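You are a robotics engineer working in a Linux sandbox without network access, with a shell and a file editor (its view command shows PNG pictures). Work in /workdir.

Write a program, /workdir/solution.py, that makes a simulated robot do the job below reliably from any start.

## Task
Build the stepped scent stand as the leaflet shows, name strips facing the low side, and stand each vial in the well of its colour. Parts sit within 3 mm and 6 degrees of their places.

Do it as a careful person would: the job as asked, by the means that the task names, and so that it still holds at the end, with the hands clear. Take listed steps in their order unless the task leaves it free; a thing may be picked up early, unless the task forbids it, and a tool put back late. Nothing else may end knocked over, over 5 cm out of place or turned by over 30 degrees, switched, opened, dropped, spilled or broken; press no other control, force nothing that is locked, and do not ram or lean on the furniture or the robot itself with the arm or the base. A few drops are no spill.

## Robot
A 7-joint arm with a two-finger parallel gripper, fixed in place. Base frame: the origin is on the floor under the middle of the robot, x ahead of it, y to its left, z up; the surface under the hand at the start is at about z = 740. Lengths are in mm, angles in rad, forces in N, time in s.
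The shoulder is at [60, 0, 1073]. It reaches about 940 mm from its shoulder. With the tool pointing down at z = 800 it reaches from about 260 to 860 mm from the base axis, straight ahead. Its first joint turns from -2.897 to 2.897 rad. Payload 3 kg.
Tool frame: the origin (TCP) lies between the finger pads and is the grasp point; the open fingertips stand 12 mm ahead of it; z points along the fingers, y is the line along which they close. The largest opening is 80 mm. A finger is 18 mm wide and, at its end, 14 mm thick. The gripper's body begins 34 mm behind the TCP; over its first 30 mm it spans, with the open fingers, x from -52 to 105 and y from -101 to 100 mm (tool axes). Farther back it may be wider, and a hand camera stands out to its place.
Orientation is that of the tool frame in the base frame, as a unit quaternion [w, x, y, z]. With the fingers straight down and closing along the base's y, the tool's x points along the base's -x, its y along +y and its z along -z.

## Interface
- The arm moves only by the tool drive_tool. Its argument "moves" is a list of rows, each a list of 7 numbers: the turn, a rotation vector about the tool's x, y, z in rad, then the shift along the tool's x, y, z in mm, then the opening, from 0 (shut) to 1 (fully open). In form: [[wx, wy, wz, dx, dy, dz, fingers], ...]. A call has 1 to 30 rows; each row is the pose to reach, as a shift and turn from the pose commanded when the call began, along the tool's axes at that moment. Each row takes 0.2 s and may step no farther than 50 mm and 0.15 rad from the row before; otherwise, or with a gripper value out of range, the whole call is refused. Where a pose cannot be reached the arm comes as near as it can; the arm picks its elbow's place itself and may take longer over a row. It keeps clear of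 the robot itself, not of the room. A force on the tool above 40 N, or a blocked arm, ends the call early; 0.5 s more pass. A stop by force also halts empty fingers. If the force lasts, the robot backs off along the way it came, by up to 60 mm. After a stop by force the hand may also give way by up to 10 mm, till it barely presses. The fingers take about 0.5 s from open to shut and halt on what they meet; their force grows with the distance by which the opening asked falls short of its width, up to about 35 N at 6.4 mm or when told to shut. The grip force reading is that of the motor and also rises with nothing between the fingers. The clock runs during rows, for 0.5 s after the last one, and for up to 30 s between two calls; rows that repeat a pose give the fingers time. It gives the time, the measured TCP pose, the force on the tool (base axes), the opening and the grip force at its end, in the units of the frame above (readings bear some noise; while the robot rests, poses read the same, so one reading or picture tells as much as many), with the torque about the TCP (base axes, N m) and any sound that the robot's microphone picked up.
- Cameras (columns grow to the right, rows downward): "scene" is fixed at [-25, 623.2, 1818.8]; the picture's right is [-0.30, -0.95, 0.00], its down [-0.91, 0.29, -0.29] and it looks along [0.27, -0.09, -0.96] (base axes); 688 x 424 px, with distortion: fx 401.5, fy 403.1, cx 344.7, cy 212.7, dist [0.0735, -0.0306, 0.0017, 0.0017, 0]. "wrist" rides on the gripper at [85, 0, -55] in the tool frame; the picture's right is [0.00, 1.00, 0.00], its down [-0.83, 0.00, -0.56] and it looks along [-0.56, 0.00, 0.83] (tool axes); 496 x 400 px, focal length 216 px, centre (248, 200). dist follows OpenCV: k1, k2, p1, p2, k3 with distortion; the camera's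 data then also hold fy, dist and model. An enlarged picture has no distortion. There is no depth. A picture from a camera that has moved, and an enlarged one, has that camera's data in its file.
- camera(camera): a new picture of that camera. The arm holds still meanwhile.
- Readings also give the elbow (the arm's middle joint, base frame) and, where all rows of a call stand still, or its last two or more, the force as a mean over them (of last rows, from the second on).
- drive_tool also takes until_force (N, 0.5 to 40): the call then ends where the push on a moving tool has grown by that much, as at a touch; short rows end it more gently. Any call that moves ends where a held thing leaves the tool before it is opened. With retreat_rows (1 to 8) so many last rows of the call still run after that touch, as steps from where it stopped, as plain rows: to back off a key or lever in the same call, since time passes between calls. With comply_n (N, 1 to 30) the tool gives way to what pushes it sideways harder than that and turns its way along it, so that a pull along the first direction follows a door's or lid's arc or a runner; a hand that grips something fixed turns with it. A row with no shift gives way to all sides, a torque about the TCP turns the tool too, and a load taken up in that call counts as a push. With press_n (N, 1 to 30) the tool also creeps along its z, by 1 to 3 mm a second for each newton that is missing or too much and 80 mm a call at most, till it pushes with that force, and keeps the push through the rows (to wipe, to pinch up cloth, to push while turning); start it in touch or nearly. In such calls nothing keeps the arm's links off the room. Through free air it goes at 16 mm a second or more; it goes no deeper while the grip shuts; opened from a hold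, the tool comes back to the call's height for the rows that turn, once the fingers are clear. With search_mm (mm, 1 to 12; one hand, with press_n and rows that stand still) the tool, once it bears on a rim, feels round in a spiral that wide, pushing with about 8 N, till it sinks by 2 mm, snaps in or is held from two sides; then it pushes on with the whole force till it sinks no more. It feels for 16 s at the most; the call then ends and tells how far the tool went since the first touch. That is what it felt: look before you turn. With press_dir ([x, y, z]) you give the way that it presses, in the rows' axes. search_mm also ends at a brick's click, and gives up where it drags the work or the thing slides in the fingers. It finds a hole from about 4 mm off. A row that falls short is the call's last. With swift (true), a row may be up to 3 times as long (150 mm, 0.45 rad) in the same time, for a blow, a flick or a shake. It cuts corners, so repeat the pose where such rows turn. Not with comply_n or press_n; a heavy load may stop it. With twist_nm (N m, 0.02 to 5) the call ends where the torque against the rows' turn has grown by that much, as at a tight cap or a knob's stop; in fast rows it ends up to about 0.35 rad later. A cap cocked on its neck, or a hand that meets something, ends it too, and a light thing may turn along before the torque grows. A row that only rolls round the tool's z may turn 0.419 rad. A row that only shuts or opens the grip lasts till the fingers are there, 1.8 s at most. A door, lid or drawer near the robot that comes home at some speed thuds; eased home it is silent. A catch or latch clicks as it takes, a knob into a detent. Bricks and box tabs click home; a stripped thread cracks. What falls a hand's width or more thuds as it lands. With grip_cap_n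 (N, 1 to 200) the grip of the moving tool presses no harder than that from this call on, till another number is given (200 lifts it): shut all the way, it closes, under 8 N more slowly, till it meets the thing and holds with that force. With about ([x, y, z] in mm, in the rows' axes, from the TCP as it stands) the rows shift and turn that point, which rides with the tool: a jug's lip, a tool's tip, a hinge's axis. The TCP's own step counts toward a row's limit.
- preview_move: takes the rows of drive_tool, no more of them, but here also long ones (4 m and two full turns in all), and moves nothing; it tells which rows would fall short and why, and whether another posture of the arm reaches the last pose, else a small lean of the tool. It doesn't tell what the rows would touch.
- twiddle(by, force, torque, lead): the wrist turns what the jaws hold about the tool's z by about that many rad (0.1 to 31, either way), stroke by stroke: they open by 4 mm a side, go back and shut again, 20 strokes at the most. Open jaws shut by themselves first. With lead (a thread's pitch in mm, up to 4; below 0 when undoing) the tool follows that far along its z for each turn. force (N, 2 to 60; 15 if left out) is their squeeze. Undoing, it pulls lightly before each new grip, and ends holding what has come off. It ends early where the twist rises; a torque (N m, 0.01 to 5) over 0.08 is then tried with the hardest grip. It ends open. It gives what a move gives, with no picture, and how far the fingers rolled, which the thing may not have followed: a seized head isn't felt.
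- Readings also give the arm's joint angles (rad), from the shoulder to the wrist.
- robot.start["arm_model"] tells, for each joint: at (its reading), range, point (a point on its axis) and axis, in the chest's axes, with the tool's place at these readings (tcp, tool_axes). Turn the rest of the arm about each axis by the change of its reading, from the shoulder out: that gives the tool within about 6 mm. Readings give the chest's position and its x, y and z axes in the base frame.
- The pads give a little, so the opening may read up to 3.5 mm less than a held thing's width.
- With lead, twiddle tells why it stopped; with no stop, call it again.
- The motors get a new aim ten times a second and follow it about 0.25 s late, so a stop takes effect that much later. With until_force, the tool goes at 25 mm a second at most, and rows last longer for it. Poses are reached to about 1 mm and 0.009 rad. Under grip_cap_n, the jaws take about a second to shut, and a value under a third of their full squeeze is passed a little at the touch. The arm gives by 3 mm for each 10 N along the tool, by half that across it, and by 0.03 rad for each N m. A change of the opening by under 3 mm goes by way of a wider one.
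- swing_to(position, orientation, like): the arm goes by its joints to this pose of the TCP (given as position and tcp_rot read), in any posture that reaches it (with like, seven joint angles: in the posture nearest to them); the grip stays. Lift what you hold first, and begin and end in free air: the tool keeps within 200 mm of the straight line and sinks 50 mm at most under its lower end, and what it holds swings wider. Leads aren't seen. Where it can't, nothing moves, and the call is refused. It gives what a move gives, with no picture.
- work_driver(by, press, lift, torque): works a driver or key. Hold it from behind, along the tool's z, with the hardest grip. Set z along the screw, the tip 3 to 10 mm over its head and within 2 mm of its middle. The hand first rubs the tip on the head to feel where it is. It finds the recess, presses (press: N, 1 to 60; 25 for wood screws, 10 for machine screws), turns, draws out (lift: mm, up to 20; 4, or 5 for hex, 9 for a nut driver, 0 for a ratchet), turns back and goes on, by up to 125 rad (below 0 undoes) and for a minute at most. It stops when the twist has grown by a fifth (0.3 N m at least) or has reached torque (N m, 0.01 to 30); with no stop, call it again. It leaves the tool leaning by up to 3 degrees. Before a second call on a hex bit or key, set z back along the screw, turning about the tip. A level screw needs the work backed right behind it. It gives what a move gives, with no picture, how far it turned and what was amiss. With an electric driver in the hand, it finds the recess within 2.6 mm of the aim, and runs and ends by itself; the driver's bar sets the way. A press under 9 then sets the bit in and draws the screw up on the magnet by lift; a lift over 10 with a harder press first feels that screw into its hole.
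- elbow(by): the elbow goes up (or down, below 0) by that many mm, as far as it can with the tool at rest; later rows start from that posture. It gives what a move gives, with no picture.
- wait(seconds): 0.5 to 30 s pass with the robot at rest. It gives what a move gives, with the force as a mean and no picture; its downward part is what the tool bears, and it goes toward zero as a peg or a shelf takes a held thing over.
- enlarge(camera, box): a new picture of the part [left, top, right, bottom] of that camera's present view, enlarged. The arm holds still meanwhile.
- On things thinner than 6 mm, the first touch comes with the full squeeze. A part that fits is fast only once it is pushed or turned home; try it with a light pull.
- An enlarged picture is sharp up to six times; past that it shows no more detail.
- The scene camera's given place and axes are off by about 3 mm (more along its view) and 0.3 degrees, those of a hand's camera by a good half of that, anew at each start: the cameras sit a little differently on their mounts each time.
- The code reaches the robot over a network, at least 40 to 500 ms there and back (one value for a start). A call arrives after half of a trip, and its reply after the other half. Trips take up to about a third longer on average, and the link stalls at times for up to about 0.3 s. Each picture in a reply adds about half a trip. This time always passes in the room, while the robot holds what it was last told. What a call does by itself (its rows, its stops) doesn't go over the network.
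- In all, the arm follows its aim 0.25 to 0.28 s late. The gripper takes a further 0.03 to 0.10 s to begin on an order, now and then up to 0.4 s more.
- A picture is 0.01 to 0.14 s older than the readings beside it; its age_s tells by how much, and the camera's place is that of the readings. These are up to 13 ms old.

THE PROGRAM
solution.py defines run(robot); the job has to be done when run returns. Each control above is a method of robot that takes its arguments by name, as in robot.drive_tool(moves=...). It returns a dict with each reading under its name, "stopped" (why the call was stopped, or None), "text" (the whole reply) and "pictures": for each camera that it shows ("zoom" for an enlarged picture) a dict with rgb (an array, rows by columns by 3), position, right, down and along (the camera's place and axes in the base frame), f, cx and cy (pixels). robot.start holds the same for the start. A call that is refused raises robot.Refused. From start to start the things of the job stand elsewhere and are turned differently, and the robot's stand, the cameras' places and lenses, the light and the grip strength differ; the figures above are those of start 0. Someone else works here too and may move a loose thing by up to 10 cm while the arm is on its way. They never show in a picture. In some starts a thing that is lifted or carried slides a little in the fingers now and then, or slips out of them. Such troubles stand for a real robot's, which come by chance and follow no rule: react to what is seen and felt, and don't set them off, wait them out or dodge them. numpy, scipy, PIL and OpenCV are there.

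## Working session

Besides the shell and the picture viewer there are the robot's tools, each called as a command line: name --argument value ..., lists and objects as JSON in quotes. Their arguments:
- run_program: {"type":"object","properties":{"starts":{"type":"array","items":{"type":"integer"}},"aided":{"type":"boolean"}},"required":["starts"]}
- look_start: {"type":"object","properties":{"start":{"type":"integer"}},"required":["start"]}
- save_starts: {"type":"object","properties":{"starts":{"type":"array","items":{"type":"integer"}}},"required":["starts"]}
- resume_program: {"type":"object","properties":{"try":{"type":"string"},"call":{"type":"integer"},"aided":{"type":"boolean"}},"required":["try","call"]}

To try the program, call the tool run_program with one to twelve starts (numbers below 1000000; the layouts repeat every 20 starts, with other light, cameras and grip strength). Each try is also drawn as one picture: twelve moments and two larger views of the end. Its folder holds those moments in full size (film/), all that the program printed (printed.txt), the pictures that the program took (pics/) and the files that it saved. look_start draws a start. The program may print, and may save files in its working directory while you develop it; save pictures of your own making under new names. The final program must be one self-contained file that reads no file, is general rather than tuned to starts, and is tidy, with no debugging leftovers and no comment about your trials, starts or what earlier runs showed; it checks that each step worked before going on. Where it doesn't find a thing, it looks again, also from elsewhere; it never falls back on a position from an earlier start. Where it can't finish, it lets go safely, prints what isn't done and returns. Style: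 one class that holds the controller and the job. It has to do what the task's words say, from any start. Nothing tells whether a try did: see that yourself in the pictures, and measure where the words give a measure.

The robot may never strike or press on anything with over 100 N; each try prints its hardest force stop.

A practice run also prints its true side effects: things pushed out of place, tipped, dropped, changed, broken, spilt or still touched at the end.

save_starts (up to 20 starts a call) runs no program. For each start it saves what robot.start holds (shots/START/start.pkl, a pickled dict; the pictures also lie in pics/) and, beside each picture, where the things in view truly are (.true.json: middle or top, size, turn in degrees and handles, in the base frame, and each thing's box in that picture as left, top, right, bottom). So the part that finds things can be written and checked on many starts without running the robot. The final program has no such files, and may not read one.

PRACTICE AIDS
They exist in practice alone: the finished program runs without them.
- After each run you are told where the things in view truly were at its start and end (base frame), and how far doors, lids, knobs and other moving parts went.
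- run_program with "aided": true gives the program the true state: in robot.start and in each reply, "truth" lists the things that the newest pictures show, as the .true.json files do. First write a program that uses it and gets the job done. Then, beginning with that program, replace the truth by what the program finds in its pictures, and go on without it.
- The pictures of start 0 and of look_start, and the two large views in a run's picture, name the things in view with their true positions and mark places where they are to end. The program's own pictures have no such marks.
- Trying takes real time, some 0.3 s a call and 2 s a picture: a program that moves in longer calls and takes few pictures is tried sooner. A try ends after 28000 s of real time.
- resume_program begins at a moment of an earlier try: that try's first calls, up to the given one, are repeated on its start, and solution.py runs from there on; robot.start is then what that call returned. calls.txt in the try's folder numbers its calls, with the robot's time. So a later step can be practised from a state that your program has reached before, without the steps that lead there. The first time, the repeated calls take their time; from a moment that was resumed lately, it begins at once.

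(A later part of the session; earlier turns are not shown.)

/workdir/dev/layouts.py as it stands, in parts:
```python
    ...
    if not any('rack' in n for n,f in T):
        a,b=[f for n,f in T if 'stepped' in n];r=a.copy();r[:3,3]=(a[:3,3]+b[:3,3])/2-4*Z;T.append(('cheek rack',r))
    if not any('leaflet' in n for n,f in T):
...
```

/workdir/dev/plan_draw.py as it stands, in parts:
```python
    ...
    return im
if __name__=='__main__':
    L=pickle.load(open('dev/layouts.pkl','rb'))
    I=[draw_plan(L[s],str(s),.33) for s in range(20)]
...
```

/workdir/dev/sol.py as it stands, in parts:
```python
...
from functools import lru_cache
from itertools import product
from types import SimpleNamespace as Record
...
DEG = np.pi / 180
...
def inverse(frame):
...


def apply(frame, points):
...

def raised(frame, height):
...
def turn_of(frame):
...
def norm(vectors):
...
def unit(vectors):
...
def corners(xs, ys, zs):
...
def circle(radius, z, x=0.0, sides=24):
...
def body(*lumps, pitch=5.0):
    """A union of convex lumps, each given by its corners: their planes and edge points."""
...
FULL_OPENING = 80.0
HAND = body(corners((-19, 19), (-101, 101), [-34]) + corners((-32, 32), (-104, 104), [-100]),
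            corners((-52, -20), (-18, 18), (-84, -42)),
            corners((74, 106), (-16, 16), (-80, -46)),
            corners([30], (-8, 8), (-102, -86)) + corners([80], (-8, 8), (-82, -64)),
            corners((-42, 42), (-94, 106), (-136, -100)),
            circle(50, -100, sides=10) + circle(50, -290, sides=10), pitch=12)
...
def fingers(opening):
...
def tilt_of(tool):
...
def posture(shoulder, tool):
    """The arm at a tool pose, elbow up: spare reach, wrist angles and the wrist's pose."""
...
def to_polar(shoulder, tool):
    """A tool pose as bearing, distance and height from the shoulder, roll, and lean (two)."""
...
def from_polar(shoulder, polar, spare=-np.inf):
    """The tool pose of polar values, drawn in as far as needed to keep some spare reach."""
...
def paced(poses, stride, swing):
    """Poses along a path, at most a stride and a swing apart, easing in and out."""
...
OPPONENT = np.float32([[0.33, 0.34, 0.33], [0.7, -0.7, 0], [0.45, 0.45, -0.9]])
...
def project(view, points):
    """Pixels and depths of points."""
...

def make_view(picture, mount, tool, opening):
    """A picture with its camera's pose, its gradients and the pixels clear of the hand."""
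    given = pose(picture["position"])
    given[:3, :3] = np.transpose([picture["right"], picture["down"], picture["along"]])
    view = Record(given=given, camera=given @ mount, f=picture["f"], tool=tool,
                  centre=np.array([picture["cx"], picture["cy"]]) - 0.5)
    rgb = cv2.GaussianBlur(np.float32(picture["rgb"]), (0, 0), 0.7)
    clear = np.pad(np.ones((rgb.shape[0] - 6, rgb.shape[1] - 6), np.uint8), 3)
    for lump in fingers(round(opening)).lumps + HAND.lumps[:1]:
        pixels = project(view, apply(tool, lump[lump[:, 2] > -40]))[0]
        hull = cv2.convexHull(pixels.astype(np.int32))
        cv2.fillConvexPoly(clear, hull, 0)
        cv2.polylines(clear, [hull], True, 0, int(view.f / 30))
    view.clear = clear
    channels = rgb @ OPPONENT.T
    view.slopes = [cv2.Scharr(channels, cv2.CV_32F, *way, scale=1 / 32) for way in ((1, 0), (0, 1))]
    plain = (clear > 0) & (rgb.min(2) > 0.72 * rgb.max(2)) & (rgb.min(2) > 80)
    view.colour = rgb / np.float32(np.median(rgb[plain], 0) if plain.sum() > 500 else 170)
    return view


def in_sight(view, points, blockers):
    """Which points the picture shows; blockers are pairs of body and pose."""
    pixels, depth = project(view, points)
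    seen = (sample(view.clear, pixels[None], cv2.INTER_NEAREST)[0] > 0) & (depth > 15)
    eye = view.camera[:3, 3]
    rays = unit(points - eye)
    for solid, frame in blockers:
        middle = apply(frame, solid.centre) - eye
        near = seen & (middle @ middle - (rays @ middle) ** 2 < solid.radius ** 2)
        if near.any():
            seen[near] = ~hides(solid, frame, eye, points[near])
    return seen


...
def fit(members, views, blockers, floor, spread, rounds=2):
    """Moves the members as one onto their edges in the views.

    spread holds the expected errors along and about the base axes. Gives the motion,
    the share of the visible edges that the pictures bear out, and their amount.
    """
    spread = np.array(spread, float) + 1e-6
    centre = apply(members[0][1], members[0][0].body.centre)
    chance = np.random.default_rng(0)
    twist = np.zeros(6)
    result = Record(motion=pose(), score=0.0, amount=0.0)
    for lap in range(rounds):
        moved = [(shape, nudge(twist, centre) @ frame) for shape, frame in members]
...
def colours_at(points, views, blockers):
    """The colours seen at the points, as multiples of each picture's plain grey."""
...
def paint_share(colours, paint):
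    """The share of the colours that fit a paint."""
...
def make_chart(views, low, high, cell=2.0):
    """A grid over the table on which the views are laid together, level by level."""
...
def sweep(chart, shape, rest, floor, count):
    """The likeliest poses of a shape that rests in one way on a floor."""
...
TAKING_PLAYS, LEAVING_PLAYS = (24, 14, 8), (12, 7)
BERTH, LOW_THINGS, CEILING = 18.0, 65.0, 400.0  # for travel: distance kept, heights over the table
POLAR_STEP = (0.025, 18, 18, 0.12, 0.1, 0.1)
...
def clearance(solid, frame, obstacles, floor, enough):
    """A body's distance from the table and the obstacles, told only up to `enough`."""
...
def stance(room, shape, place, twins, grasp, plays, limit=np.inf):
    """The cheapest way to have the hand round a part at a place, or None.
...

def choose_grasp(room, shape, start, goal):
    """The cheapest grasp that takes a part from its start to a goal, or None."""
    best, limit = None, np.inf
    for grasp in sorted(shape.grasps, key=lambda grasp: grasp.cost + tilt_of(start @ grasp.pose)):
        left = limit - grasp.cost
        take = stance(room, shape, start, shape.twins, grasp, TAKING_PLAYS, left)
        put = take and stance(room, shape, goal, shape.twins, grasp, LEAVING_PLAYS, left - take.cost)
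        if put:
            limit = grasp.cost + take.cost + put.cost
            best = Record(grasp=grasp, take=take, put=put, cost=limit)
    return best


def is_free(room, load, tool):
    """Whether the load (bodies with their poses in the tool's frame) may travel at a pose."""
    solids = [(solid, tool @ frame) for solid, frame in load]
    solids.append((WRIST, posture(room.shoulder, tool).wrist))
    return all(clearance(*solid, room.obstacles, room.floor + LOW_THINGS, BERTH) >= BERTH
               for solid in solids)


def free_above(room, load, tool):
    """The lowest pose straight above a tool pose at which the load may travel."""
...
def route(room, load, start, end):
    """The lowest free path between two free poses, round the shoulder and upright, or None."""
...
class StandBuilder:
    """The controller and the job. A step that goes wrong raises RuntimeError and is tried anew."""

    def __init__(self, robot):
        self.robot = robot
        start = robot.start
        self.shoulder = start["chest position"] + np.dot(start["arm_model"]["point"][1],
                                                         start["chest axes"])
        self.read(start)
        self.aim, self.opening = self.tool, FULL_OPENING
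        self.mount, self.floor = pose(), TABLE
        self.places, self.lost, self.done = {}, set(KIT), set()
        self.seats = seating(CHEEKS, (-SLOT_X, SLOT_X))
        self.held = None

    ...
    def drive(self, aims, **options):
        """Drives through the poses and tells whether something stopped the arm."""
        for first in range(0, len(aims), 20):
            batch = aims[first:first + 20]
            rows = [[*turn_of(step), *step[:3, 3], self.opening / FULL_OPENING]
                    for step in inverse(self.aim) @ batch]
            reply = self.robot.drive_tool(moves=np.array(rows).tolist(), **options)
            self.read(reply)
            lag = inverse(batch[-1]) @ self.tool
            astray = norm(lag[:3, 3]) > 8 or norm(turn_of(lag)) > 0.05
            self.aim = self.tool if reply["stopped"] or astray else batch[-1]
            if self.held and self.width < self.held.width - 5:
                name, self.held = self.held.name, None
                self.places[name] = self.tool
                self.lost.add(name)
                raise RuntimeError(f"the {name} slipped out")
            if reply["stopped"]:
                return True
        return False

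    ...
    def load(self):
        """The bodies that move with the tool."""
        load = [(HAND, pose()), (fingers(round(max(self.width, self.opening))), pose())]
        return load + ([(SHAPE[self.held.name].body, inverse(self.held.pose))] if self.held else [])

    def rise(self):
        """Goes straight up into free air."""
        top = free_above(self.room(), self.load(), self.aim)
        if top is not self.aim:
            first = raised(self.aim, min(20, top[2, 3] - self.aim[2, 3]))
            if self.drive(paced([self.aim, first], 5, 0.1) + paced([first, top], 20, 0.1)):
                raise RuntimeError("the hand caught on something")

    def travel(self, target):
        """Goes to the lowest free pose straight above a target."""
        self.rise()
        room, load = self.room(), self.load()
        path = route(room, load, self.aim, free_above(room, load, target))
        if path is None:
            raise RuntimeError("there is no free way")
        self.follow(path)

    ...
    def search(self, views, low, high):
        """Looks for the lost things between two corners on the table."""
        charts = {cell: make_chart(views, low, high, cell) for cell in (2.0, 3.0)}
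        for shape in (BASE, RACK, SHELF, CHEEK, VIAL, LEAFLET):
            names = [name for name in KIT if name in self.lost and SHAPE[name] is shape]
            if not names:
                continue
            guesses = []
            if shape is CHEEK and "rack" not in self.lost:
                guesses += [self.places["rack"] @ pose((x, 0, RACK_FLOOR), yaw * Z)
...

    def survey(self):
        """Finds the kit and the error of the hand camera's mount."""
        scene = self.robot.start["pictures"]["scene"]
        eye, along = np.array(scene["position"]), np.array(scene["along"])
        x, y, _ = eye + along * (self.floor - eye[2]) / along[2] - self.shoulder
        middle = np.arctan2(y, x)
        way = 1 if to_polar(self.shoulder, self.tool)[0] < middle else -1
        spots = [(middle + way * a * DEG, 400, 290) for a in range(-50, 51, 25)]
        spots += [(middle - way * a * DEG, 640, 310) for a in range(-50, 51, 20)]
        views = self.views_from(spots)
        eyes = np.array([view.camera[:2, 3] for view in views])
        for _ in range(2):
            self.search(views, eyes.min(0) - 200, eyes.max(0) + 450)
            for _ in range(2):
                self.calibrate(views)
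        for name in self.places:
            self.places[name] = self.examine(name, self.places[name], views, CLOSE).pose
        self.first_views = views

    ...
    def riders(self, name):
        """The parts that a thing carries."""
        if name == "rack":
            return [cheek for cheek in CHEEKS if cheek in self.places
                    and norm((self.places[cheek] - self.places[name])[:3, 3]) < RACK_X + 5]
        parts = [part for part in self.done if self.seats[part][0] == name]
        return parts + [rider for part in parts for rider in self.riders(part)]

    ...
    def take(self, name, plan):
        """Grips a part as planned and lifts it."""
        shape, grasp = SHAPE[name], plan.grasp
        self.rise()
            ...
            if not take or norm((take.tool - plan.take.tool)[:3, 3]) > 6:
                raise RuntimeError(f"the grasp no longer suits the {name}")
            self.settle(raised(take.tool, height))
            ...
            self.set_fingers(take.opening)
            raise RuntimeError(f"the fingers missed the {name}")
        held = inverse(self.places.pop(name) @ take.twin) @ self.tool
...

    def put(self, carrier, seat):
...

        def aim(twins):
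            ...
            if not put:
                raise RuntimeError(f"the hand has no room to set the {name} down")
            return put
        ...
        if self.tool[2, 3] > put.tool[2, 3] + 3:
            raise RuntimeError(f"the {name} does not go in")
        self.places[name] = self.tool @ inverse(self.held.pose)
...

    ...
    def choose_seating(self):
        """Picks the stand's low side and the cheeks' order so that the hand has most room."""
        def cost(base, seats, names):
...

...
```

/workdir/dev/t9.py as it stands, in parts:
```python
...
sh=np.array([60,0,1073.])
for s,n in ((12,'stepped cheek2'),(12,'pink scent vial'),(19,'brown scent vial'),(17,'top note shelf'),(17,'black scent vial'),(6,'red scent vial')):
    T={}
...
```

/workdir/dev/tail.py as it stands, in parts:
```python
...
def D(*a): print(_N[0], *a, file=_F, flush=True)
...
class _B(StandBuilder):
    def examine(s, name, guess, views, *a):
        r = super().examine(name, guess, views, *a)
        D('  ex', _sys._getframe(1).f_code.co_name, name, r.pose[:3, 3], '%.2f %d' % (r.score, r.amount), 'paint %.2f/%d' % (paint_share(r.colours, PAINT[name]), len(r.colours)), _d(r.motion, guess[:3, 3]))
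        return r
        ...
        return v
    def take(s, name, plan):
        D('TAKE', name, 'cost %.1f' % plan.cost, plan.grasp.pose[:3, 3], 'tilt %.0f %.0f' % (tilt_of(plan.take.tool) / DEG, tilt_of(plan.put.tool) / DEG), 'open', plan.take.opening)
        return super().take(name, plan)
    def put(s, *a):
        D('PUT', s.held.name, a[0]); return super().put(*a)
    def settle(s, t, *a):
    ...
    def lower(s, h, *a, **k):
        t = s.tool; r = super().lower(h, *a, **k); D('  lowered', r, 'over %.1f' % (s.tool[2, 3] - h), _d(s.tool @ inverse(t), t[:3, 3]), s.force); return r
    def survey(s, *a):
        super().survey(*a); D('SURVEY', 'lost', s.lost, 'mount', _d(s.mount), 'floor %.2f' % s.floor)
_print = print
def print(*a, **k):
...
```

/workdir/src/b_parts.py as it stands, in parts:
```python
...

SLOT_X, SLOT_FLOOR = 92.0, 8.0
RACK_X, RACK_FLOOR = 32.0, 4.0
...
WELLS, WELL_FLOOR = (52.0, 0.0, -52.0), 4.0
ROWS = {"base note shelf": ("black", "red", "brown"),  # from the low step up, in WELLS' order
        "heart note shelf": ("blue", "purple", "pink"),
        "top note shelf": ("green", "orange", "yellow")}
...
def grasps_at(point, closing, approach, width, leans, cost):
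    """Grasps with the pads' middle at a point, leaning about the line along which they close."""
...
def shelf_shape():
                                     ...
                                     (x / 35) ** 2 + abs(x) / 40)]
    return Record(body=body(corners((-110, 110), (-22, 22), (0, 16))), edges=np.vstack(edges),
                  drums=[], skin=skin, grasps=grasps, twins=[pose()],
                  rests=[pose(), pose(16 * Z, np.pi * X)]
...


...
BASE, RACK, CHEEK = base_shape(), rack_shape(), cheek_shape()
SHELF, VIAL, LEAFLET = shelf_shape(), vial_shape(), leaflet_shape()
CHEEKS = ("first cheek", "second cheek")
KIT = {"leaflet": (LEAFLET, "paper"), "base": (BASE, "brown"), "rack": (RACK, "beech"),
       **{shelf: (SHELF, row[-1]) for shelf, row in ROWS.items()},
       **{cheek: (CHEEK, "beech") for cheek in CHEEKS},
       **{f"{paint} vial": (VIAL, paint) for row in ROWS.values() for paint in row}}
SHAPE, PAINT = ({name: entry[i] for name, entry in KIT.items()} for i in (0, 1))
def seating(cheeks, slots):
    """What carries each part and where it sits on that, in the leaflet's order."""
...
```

```bash
cd /workdir && python3 - <<'EOF'
s=open('/workdir/src/b_parts.py').read()
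s=s.replace("92.0, 8.0","92.0, 10.0")
s=s.replace("""    return Record(body=body(corners((-110, 110), (-22, 22), (0, 16))), edges=np.vstack(edges),
                  drums=[], skin=skin, grasps=grasps, twins=[pose()],""","""    hooks = [grasp for side, lean in product((-1, 1), range(-40, 41, 10))
             for grasp in grasps_at((0, side * (34 + abs(lean) / 10), 14), X, -Z, 40, [lean], 0)]
    return Record(body=body(corners((-110, 110), (-22, 22), (0, 16))), edges=np.vstack(edges),
                  drums=[], skin=skin, grasps=grasps, hooks=hooks, twins=[pose()],""")
open('/workdir/src/b_parts.py','w').write(s)

s=open('/workdir/src/d_vision.py').read()
a=s.index("def make_view");b=s.index("def in_sight")
s=s[:a]+'''def make_view(picture, mount, tool, opening):
    """A picture with its camera's pose, its gradients and the pixels clear of the hand."""
    given = pose(picture["position"])
    given[:3, :3] = np.transpose([picture["right"], picture["down"], picture["along"]])
    view = Record(given=given, camera=given @ mount, f=picture["f"], tool=tool,
                  centre=np.array([picture["cx"], picture["cy"]]) - 0.5)
    rgb = cv2.GaussianBlur(np.float32(picture["rgb"]), (0, 0), 0.7)
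    view.clear = np.pad(np.ones((rgb.shape[0] - 6, rgb.shape[1] - 6), np.uint8), 3)
    for lump in fingers(round(opening)).lumps + HAND.lumps[:1]:
        blot_out(view, apply(tool, lump[lump[:, 2] > -40]))
    channels = rgb @ OPPONENT.T
    view.slopes = [cv2.Scharr(channels, cv2.CV_32F, *way, scale=1 / 32) for way in ((1, 0), (0, 1))]
    plain = (view.clear > 0) & (rgb.min(2) > 0.72 * rgb.max(2)) & (rgb.min(2) > 80)
    view.colour = rgb / np.float32(np.median(rgb[plain], 0) if plain.sum() > 500 else 170)
    return view


def blot_out(view, points):
    """Leaves the part of a view that the points span out of all later looking."""
    pixels, depth = project(view, points)
    hull = cv2.convexHull(pixels[depth > 5].astype(np.int32))
    cv2.fillConvexPoly(view.clear, hull, 0)
    cv2.polylines(view.clear, [hull], True, 0, int(view.f / 30))


'''+s[b:]
open('/workdir/src/d_vision.py','w').write(s)

s=open('/workdir/src/e_plan.py').read()
a=s.index("def choose_grasp");b=s.index("def is_free")
s=s[:a]+'''def choose_grasp(room, shape, start, goal, enough=0.0):
    """The cheapest move (or one cheap enough) that takes a part from start to goal, or None."""
    best, limit = None, np.inf
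    for grasp in sorted(shape.grasps, key=lambda grasp: grasp.cost + 6 * tilt_of(start @ grasp.pose)):
        left = limit - grasp.cost
        take = stance(room, shape, start, shape.twins, grasp, TAKING_PLAYS, left)
        put = take and stance(room, shape, goal, shape.twins, grasp, LEAVING_PLAYS, left - take.cost)
        if put:
            limit = grasp.cost + take.cost + put.cost
            best = Record(grasp=grasp, take=take, put=put, goal=goal, cost=limit, drags=False)
        if limit <= enough:
            break
    return best


def choose_drag(room, start, goal):
    """A move that draws a shelf nearer with the fingertips, till it can be gripped, or None."""
    away = np.sign(start[:3, 1] @ (start[:3, 3] - room.shoulder))
    hooked = Record(body=SHELF.body, twins=SHELF.twins,
                    grasps=[hook for hook in SHELF.hooks if hook.pose[1, 3] * away > 0])
    for distance in range(20, 161, 20):
        end = start @ pose(-away * (distance + 10) * Y)
        if clearance(SHELF.body, end, room.obstacles, -np.inf, 2) < 2:
            break
        onward = choose_grasp(room, SHELF, start @ pose(-away * distance * Y), goal, EASY)
        move = onward and onward.cost < AWKWARD and choose_grasp(room, hooked, start, end)
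        if move:
            move.drags = True
            return move
    return None


'''+s[b:]
s=s.replace("BERTH, LOW","EASY, AWKWARD = 10.0, 20.0  # costs of a move\nBERTH, LOW",1)
open('/workdir/src/e_plan.py','w').write(s)
EOF
cat > src/f_job.py <<'EOF'
# ---------------------------------------------------------------- the job

TABLE = 740.0
TRIES = 10  # moves and setbacks allowed for each part
ROUGH, CLOSE = (6, 6, 0, 0, 0, 0.02), (2, 2, 0, 0, 0, 0.01)  # expected errors of a pose
LOOSE, IN_HAND = (2, 2, 2, 0.02, 0.02, 0.02), (2, 0.2, 2, 0.004, 0.04, 0.004)


class StandBuilder:
    """The controller and the job. A step that goes wrong raises RuntimeError and is tried anew."""

    def __init__(self, robot):
        self.robot = robot
        start = robot.start
        self.shoulder = start["chest position"] + np.dot(start["arm_model"]["point"][1],
                                                         start["chest axes"])
        self.read(start)
        self.aim, self.opening = self.tool, FULL_OPENING
        self.mount, self.floor = pose(), TABLE
        self.places, self.lost, self.done = {}, set(KIT), set()
        self.seats = seating(CHEEKS, (-SLOT_X, SLOT_X))
        self.held = self.table = None

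    # ------------------------------------------------------------ moving

    def read(self, reply):
        turn = Rotation.from_quat(np.roll(reply["tcp_rot"], -1)).as_rotvec()
        self.tool, self.width = pose(reply["position"], turn), reply["width"]

    def drive(self, aims, **options):
        """Drives through the poses and tells whether something stopped the arm.

        Rows count from the pose last commanded. The aim stands for that pose, drawn toward
        the measured one, so that each call steers out a part of the last one's error.
        """
        for first in range(0, len(aims), 22):
            batch = aims[first:first + 22]
            rows = [[*turn_of(step), *step[:3, 3], self.opening / FULL_OPENING]
                    for step in inverse(self.aim) @ batch]
            reply = self.robot.drive_tool(moves=np.array(rows).tolist(), **options)
            self.read(reply)
            lag = inverse(batch[-1]) @ self.tool
            astray = reply["stopped"] or norm(lag[:3, 3]) > 12 or norm(turn_of(lag)) > 0.04
            self.aim = self.tool if astray else batch[-1] @ pose(0.6 * lag[:3, 3], 0.4 * turn_of(lag))
            if self.held and self.width < self.held.width - 5:
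                name, self.held = self.held.name, None
                self.places[name] = self.tool
                self.lost.add(name)
                raise RuntimeError(f"the {name} slipped out")
            if astray:
                return True
        return False

    def follow(self, path, stride=35.0):
        aims = paced([self.aim, *path], stride, 0.125)
        if self.drive(aims + aims[-1:]):
            raise RuntimeError("the arm did not get through")

    def settle(self, target, tolerance):
        """Comes down to a pose in short steps, steering out what the joints' friction leaves."""
        if self.aim[2, 3] > target[2, 3] + 8:
            self.follow([raised(target, 5)], 15)
        for height in (2.5, 0, 0, 0, 0, 0):
            if self.drive([raised(target, height)]):
                raise RuntimeError("the arm did not get through")
            slant = norm(turn_of(inverse(target) @ self.tool))
            if height == 0 and max(norm((self.tool - target)[:2, 3]), 70 * slant) < tolerance:
                break

    def lower(self, height, stride):
        """Goes straight down to a height of the TCP, or till it touches."""
        aims = paced([self.aim, raised(self.aim, height - self.tool[2, 3])], stride, 0.1)
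        self.drive(aims, until_force=5)

    def set_fingers(self, opening):
        if opening != self.opening:
            self.opening = opening
            self.drive([self.aim] * 2)

    def room(self, without=(), places=None):
        return Record(shoulder=self.shoulder, floor=self.floor, obstacles=[
            (SHAPE[name].body, place) for name, place in (places or self.places).items()
            if name not in without and name not in self.lost])

    def load(self):
        """The bodies that move with the tool."""
        load = [(HAND, pose()), (fingers(round(max(self.width, self.opening))), pose())]
        return load + ([(SHAPE[self.held.name].body, inverse(self.held.pose))] if self.held else [])

    def rise(self, least=0.0):
        """Goes straight up into free air, slowly at first."""
        top = free_above(self.room(), self.load(), raised(self.aim, max(least, 0)))
        height = top[2, 3] - self.aim[2, 3]
        if height > 1:
            first = raised(self.aim, min(20, height))
            if self.drive(paced([self.aim, first], 4, 0.1) + paced([first, top], 20, 0.1)):
                raise RuntimeError("the hand caught on something")

    def travel(self, target, opening):
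        """Goes to the lowest free pose straight above a target."""
        self.rise()
        self.opening = 0 if self.held else opening
        room, load = self.room(), self.load()
        path = route(room, load, free_above(room, load, self.aim), free_above(room, load, target))
        if path is None:
            raise RuntimeError("there is no free way")
        self.follow(path)

    # ------------------------------------------------------------ looking

    def picture(self):
        """A view from the hand camera; it also shows how the held part sits in the fingers."""
        picture = self.robot.camera(camera="wrist")["pictures"]["wrist"]
        view = make_view(picture, self.mount, self.tool, self.width)
        if self.held:
            shape = SHAPE[self.held.name]
            in_hand = Record(**{**vars(view), "camera": inverse(view.tool) @ view.camera})
            found = fit([(shape, inverse(self.held.pose))], [in_hand], [], -np.inf, IN_HAND)
            self.held.pose = self.held.pose @ inverse(found.motion)
            blot_out(view, apply(self.tool @ inverse(self.held.pose), shape.body.points))
        return view

    def views_from(self, spots):
        """Views from spots given as bearing, distance and height over the table."""
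        views = []
        for bearing, distance, height in spots:
            polar = bearing, max(distance, 350), self.floor + height, 0, 0, 0
            self.travel(from_polar(self.shoulder, polar, 30), FULL_OPENING)
            views.append(self.picture())
        return views

    def examine(self, name, guess, views, spread):
        """Fits a thing to the views: its pose, how well its edges agree, and its colours."""
        shape, blockers = SHAPE[name], self.room([name]).obstacles
        found = fit([(shape, guess)], views, blockers, self.floor, spread)
        found.pose = found.motion @ guess
        found.colours = colours_at(apply(found.pose, shape.skin), views,
                                   blockers + [(shape.body, found.pose)])
        return found

    def riders(self, name):
        """The parts that a thing carries."""
        if name == "rack":
            return [cheek for cheek in CHEEKS if cheek in self.places
                    and norm((self.places[cheek] - self.places[name])[:3, 3]) < RACK_X + 5]
        parts = [part for part in self.done if self.seats[part][0] == name]
        return parts + [rider for part in parts for rider in self.riders(part)]

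    def note(self, name, place):
        """Notes where a thing is; what it carries has gone along."""
        for rider in self.riders(name) if name in self.places else []:
            self.places[rider] = place @ inverse(self.places[name]) @ self.places[rider]
        self.places[name] = place
        self.lost.discard(name)

    def look(self):
        """Brings the things near the hand up to date."""
        view, gone = self.picture(), []
        for name in KIT:
            if name in self.lost or name not in self.places:
                continue
            if norm((self.places[name] - self.tool)[:2, 3]) < 230:
                found = self.examine(name, self.places[name], [view], CLOSE)
                if found.amount > 35 and found.score > 0.35:
                    self.note(name, found.pose)
                elif found.amount > 35:
                    gone.append(name)
        self.lost.update(gone)
        if gone:
            raise RuntimeError("not seen where it was: " + ", ".join(gone))

    def search(self, views, low, high):
        """Looks for the lost things between two corners on the table."""
        charts = {cell: make_chart(views, low, high, cell) for cell in (2.0, 3.0)}
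        for shape in (BASE, RACK, SHELF, CHEEK, VIAL, LEAFLET):
            names = [name for name in KIT if name in self.lost and SHAPE[name] is shape]
            if not names:
                continue
            guesses = [self.places[name] for name in names if name in self.places]
            if shape is CHEEK and "rack" not in self.lost:
                guesses += [self.places["rack"] @ pose((x, 0, RACK_FLOOR), yaw * Z)
                            for x in (-RACK_X, RACK_X) for yaw in (0, np.pi)]
            elif shape is LEAFLET:
                guesses += [guess for guess in sweep(charts[3.0], shape, pose(), self.floor, 20)
                            if guess[:3, 1] @ (guess[:3, 3] - self.shoulder) > 0]
            else:
                guesses += sweep(charts[2.0], shape, pose(), self.floor, 2 * len(names) + 9)
            finds = [self.examine(names[0], guess, views, ROUGH) for guess in guesses]
            finds = [found for found in finds if found.score > 0.4 and found.amount > 40
                     and max(paint_share(found.colours, PAINT[name]) for name in names) > 0.3]
            taken, kept = self.room().obstacles, []
            for found in sorted(finds, key=lambda found: -found.score * found.amount ** 0.2):
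                if clearance(shape.body, found.pose, taken, -np.inf, 0) > -3.5:
                    taken.append((shape.body, found.pose))
                    kept.append(found)
            merit = np.array([[found.score * paint_share(found.colours, PAINT[name])
                               for found in kept] for name in names])
            for i, k in zip(*linear_sum_assignment(merit, maximize=True)):
                if merit[i, k] > 0.12:
                    self.note(names[i], self.right_way_round(names[i], kept[k].pose, views))

    def right_way_round(self, name, place, views):
        """Settles the half turn that a board's outline leaves open."""
        def agreement(place):
            if name in ROWS:
                return sum(paint_share(colours_at(apply(place, circle(15.8, 16, x)), views, []), paint)
                           for x, paint in zip(WELLS, ROWS[name]))
            return place[:3, 0] @ self.places.get(name, place)[:3, 0] if name in ("base", "rack") else 0
        return max(place, place @ pose(turn=np.pi * Z), key=agreement)

    def survey(self, offset):
        """Views of all the table round the place that the scene camera looks at."""
        scene = self.robot.start["pictures"]["scene"]
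        eye, along = np.array(scene["position"]), np.array(scene["along"])
        x, y, _ = eye + along * (self.floor - eye[2]) / along[2] - self.shoulder
        middle = np.arctan2(y, x)
        way = (50 * DEG + offset) * (1 if to_polar(self.shoulder, self.tool)[0] < middle else -1)
        views = self.views_from([(middle + a, 400, 290) for a in np.linspace(-way, way, 5)]
                                + [(middle - a, 640, 310) for a in np.linspace(-way, way, 6)])
        return views

    def find_kit(self):
        """Finds all the kit, the table's height and the error of the hand camera's mount."""
        views = []
        self.rise(self.floor + 290 - self.aim[2, 3])
        for offset in (0, 25 * DEG):
            views += self.survey(offset)
            eyes = np.array([view.camera[:2, 3] for view in views])
            for _ in range(2):
                self.search(views, eyes.min(0) - 200, eyes.max(0) + 450)
                self.calibrate(views)
                self.calibrate(views)
            if not self.lost:
                break
        for name in self.places:
            self.places[name] = self.examine(name, self.places[name], views, CLOSE).pose
        things = self.room().obstacles
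        feet = np.vstack([apply(place, solid.points)[:, :2] for solid, place in things])
        self.table = Record(views=views, things=things, rim=ConvexHull(feet).equations)

    def calibrate(self, views):
        names = [name for name in self.places if SHAPE[name] is not CHEEK
                 and name not in ("rack", "leaflet")]
        self.mount, rise, motions = calibrate([(SHAPE[name], self.places[name]) for name in names],
                                              views, self.room(names).obstacles, self.floor, self.mount)
        self.floor += rise
        motions = dict(zip(names, motions))
        for name, place in self.places.items():
            self.places[name] = motions.get(name, pose(rise * Z)) @ place
        for view in views:
            view.camera = view.given @ self.mount

    def find_lost(self):
        """Looks for lost things round where they were, then all over the table."""
        self.rise(self.floor + 200 - self.aim[2, 3])
        views = []
        for name in KIT:
            if name in self.lost:
                spot = self.places[name][:2, 3]
                x, y = spot - self.shoulder[:2]
                bearing, distance = np.arctan2(y, x), np.hypot(x, y)
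                views += self.views_from([(bearing + side / distance, distance + out, 230)
                                          for side, out in ((-90, 0), (0, -70), (90, 0))])
                self.search(views, spot - 260, spot + 260)
        if self.lost:
            views += self.survey(0)
            eyes = np.array([view.camera[:2, 3] for view in views])
            self.search(views, eyes.min(0) - 200, eyes.max(0) + 450)
        self.done = {name for name in self.done if self.is_seated(name)}

    def goal(self, name, places=None):
        carrier, seat = self.seats[name]
        return (places or self.places)[carrier] @ seat

    def is_seated(self, name):
        miss = inverse(self.goal(name)) @ self.places[name]
        angle = np.arccos(min(miss[2, 2], 1)) if SHAPE[name] is VIAL else norm(turn_of(miss))
        return name not in self.lost and norm(miss[:3, 3]) < 4 and angle < 6 * DEG

    # ------------------------------------------------------------ planning

    def outlook(self, name):
        """The room and the goal that a part will have when its turn comes."""
        places = dict(self.places)
        for earlier in self.seats:
            if earlier == name:
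                break
            if earlier not in self.done:
                places[earlier] = self.goal(earlier, places)
        return self.room([name], places), self.goal(name, places)

    def cost_in_turn(self, name, place, enough=EASY):
        room, goal = self.outlook(name)
        move = choose_grasp(room, SHAPE[name], goal if place is None else place, goal, enough)
        return move.cost if move else np.inf

    def choose_seating(self):
        """Picks the stand's low side and the cheeks' order so that the hand has most room."""
        def cost(base, seats, count=None):
            self.places["base"], self.seats = base, seats
            return sum(min(self.cost_in_turn(name, self.places[name], 0),
                           self.cost_in_turn(name, None) + AWKWARD, 1000) for name in list(seats)[:count])
        orders = [seating(CHEEKS[::i], (-k * SLOT_X, k * SLOT_X)) for i in (1, -1) for k in (1, -1)]
        options = [(base, min(orders, key=lambda seats: cost(base, seats, len(CHEEKS))))
                   for base in (self.places["base"], self.places["base"] @ pose(turn=np.pi * Z))]
        self.places["base"], self.seats = min(options, key=lambda option: cost(*option))

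    def free_spots(self, name, near, keep_clear=()):
        """Poses for a part on bare table within easy reach, the near and roomy ones first."""
        solid, spots = SHAPE[name].body, []
        obstacles = self.room([name]).obstacles + list(keep_clear)
        for distance in range(400, 741, 20):
            for bearing in np.arange(-np.pi, np.pi, 20 / distance):
                spot = pose((*self.shoulder[:2], self.floor), bearing * Z) @ pose(distance * X)
                if max(self.table.rim @ (*spot[:2, 3], 1)) < -20:
                    space = clearance(solid, spot, obstacles, -np.inf, 70)
                    if space > 20:
                        spots.append((norm((spot - near)[:2, 3]) - 4 * space, spot))
        for _, spot in sorted(spots, key=lambda entry: entry[0]):
            under = apply(spot, solid.points * (1, 1, 0))
            colours = colours_at(under, self.table.views, self.table.things)
            if len(colours) == 0 or paint_share(colours, "table") > 0.9:
                yield spot

    def plan(self, name, goal, fixed=()):
        """The first move toward getting a part to a goal: it may be to clear a vial away."""
        shape, start = SHAPE[name], self.places[name]
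        loose = [other for other in self.places if SHAPE[other] is VIAL
                 and other not in (name, *fixed, *self.done, *self.lost)]
        bare = self.room([name, *loose])
        move = (choose_grasp(self.room([name]), shape, start, goal)
                or choose_grasp(bare, shape, start, goal)
                or shape is SHELF and choose_drag(bare, start, goal))
        if not move:
            return None
        swept = [(solid, end.tool) for end in (move.take, move.put)
                 for solid in (HAND, fingers(end.opening))] + [(shape.body, move.goal)]
        for other in loose:
            if clearance(VIAL.body, self.places[other], swept, -np.inf, 2) < 1.5:
                return self.plan_aside(other, swept, (name, *fixed))
        move.name = name
        return move

    def plan_aside(self, name, keep_clear=(), fixed=()):
        """The first move toward getting a part to a spot from where it is easy to seat."""
        for spot in islice(self.free_spots(name, self.places[name], keep_clear), 0, 60, 4):
            if self.cost_in_turn(name, spot) < self.cost_in_turn(name, None) + EASY:
                move = self.plan(name, spot, fixed)
                if move:
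                    return move
        return None

    def next_move(self, name):
        """The next move for the part in turn; a later part that it would shut in goes first."""
        for later in self.seats:
            if later != name and later not in self.done | self.lost and later not in CHEEKS:
                cost = self.cost_in_turn(later, self.places[later], AWKWARD)
                move = cost > AWKWARD and self.plan_aside(later)
                if move and move.name == later and not move.drags and move.cost < cost - EASY:
                    return move
        return self.plan(name, self.goal(name)) or self.plan_aside(name)

    # ------------------------------------------------------------ handling

    def reach_for(self, move):
        """Brings the open fingers to a part, looking on the way."""
        name, take = move.name, move.take
        self.travel(take.tool, take.opening)
        for height in (32, 24, 0):
            self.look()
            take = stance(self.room([name]), SHAPE[name], self.places[name], [take.twin],
                          move.grasp, [take.opening - move.grasp.width])
            if not take or norm((take.tool - move.take.tool)[:3, 3]) > 6:
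                raise RuntimeError(f"the grasp no longer suits the {name}")
            if height:
                self.settle(raised(take.tool, height), 1)
            if height == 24:
                self.lower(take.tool[2, 3], 3)
        if norm((self.tool - take.tool)[:3, 3]) > 4:
            raise RuntimeError(f"the fingers did not get to the {name}")

    def take(self, move):
        """Grips the part that the fingers are round and lifts it."""
        name, grasp = move.name, move.grasp
        self.set_fingers(0)
        if abs(self.width + 1 - grasp.width) > 3.5:
            self.set_fingers(move.take.opening)
            self.lost.add(name)
            raise RuntimeError(f"the fingers missed the {name}")
        offset = inverse(self.places.pop(name) @ move.take.twin @ grasp.pose) @ self.tool
        self.held = Record(name=name, width=grasp.width,
                           pose=grasp.pose @ pose(offset[:3, 3] * (1, 0, 1), turn_of(offset) * Y))
        self.rise(20)

    def drag(self, move):
        """Draws a shelf along the table with the fingertips behind it."""
        self.lost.add(move.name)
        self.places[move.name] = move.goal
        way = (move.put.tool - move.take.tool)[:3, 3]
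        self.follow([pose(way) @ self.aim, pose(way - 5 * unit(way)) @ self.aim], 6)

    def put(self, goal):
        """Sets the held part down and lets go; goal gives its pose as last seen."""
        name, shape = self.held.name, SHAPE[self.held.name]

        def aim(twins):
            put = stance(self.room(), shape, goal(), twins, self.held, LEAVING_PLAYS)
            if not put:
                raise RuntimeError(f"the hand has no room to set the {name} down")
            return put
        put = aim(shape.twins)
        self.travel(put.tool, 0)
        self.look()
        self.follow([raised(aim([put.twin]).tool, 26)], 15)
        self.look()
        put = aim([put.twin])
        self.settle(raised(put.tool, 19 if shape is SHELF else 15), 0.5)
        self.lower(put.tool[2, 3] - 5, 2)
        if self.tool[2, 3] > put.tool[2, 3] + 4:
            raise RuntimeError(f"the {name} does not go in")
        self.places[name] = self.tool @ inverse(self.held.pose)
        self.held = None
        self.set_fingers(put.opening)
        self.rise(20)

    # ------------------------------------------------------------ the job

    def step(self, name):
        """Makes one move toward seating a part."""
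        if self.lost:
            self.find_lost()
        if self.held:
            held = self.held
            spots = chain([self.goal(name)] * (held.name == name), self.free_spots(held.name, self.tool))
            spot = next((spot for spot in islice(spots, 200) if stance(
                self.room(), SHAPE[held.name], spot, SHAPE[held.name].twins, held, LEAVING_PLAYS)), None)
            if spot is None:
                raise RuntimeError(f"there is no room to set the {held.name} down")
        else:
            move = name not in self.lost and self.next_move(name)
            if not move:
                raise RuntimeError(f"the {name} cannot be got at")
            self.reach_for(move)
            if move.drags:
                return self.drag(move)
            self.take(move)
            spot = move.goal
        if self.held.name == name and norm((spot - self.goal(name))[:3, 3]) < 10:
            self.put(lambda: self.goal(name))
            self.done.add(name)
            self.look()
            if not self.is_seated(name):
                self.done.remove(name)
                raise RuntimeError(f"the {name} does not sit right")
        else:
            self.put(lambda: spot)
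            self.look()

    def build(self):
        self.find_kit()
        self.choose_seating()
        tries = dict.fromkeys(self.seats, TRIES)
        while True:
            name = next((name for name in self.seats if name not in self.done), None)
            if name is None or not tries[name]:
                break
            tries[name] -= 1
            try:
                self.step(name)
            except RuntimeError as setback:
                print(f"At the {name}: {setback}.")


def run(robot):
    StandBuilder(robot).build()
EOF
sed -i 's/from itertools import product/from itertools import chain, islice, product/' src/a_geometry.py
python3 - <<'EOF'
s=open('/workdir/dev/tail.py').read()
s=s.replace("""    def take(s, name, plan):
        D('TAKE', name,""","""    def reach_for(s, plan):
        D('TAKE', plan.name, 'DRAG' * plan.drags,""").replace("super().take(name, plan)","super().reach_for(plan)").replace("s.held.name, a[0])","s.held.name, a[0]()[:3, 3])").replace(", s.force)",")")
s=s.replace("def survey(s","def find_kit(s").replace("super().survey(","super().find_kit(")
s=s.replace("        D('  ex',","        if r.amount > 10: D('  ex',")
open('/workdir/dev/tail.py','w').write(s)
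EOF
cat > dev/t8.py <<'EOF'
# offline dry run of the planner
from plan_draw import *
import sol,os
L=pickle.load(open('dev/layouts.pkl','rb'))
def maker(s):
    B=StandBuilder(Record(start=pickle.load(open(f'shots/{s%20}/start.pkl','rb'))));ch=list(CHEEKS)
    for n,f in L[s%20]:
        n={'slotted base':'base','cheek rack':'rack'}.get(n,n.replace(' scent',''))
        if 'leaflet' in n:n='leaflet'
        if n=='stepped cheek':n=ch.pop()
        if n in KIT:B.places[n]=f
    B.lost=set()
    feet=np.vstack([apply(p,b.points)[:,:2] for b,p in B.room().obstacles])
    B.table=Record(views=[],things=[],rim=ConvexHull(feet).equations)
    return B
sol.colours_at=lambda *a:np.zeros((0,3))
def dry(B):
    o=[]
    for name in B.seats:
        for k in range(6):
            if name in B.done:break
            m=B.next_move(name)
            if not m:o.append(name[:3]+':XXXX');B.places[name]=B.goal(name);B.done.add(name);break
            B.opening=B.width=m.take.opening;rm=B.room();ld=B.load()
            r1=route(rm,ld,free_above(rm,ld,B.aim),free_above(rm,ld,m.take.tool))
            B.held=Record(name=m.name,pose=m.grasp.pose);rm=B.room([m.name]);ld=B.load();B.held=None
            r2=route(rm,ld,free_above(rm,ld,m.take.tool),free_above(rm,ld,m.put.tool));B.aim=m.put.tool
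            w=''
            for r in (r1,r2):
                if r is None:w+='NOROUTE';continue
                A=[posture(B.shoulder,t) for t in r]
                if min(a.spare for a in A)<5 or min(a.bend for a in A)<.12 or max(a.twist for a in A)>2:w+='(!sp%.0f b%.2f t%.1f)'%(min(a.spare for a in A),min(a.bend for a in A),max(a.twist for a in A))
            B.places[m.name]=m.goal
            seated=m.name==name and B.is_seated(name)
            if seated:B.done.add(name)
            if not seated or m.cost>7 or w:o.append('%s%s:%.0f/%d%s'%('' if seated else 'DRAG-' if m.drags else 'PARK-',m.name[:3],m.cost,round(tilt_of(m.take.tool)/DEG),w))
        else:o.append('LOOP')
    return o
if __name__=='__main__':
  for s in map(int,sys.argv[1:]):
    t0=time.time();B=maker(s);B.choose_seating();t1=time.time()
    print(s,' '.join(dry(B)),'%.0f+%.0fs'%(t1-t0,time.time()-t1),flush=True)
EOF
python3 dev/build.py dev/tail.py; export OMP_NUM_THREADS=1 OPENBLAS_NUM_THREADS=1; (timeout 550 python3 dev/t8.py 0 1 2 3 4 5 6 7 8 9 10 > /tmp/a 2>&1 &  timeout 550 python3 dev/t8.py 11 12 13 14 15 16 17 18 19 >/tmp/b 2>&1; wait); cat /tmp/a /tmp/b
```

```text
0  8+7s
1 fir:13/30 8+9s
2  7+7s
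3 hea:XXXX 10+13s
4 top:17/10 gre:1/5NOROUTE 8+11s
5 top:12/0 yel:13/40 9+9s
6 top:22/20 6+12s
7 ora:6/25NOROUTE 8+10s
8 pin:9/20 7+8s
9 PARK-top:1/0 fir:XXXX gre:0/0NOROUTE pur:10/30 12+12s
10  6+6s
11  5+7s
12 PARK-top:3/0 PARK-pin:24/50 fir:XXXX sec:7/20 gre:0/0NOROUTE ora:3/15NOROUTE bla:4/15NOROUTE 9+15s
13 top:8/0 7+7s
14  6+7s
15  7+8s
16 top:15/0 gre:7/25NOROUTE 7+11s
17 DRAG-top:1/10 gre:4/20NOROUTE yel:0/0NOROUTE bla:9/30 6+16s
18 fir:9/30 top:10/20 gre:2/15NOROUTE 10+10s
19 PARK-bro:16/30 sec:10/10 blu:14/40 7+9s
```

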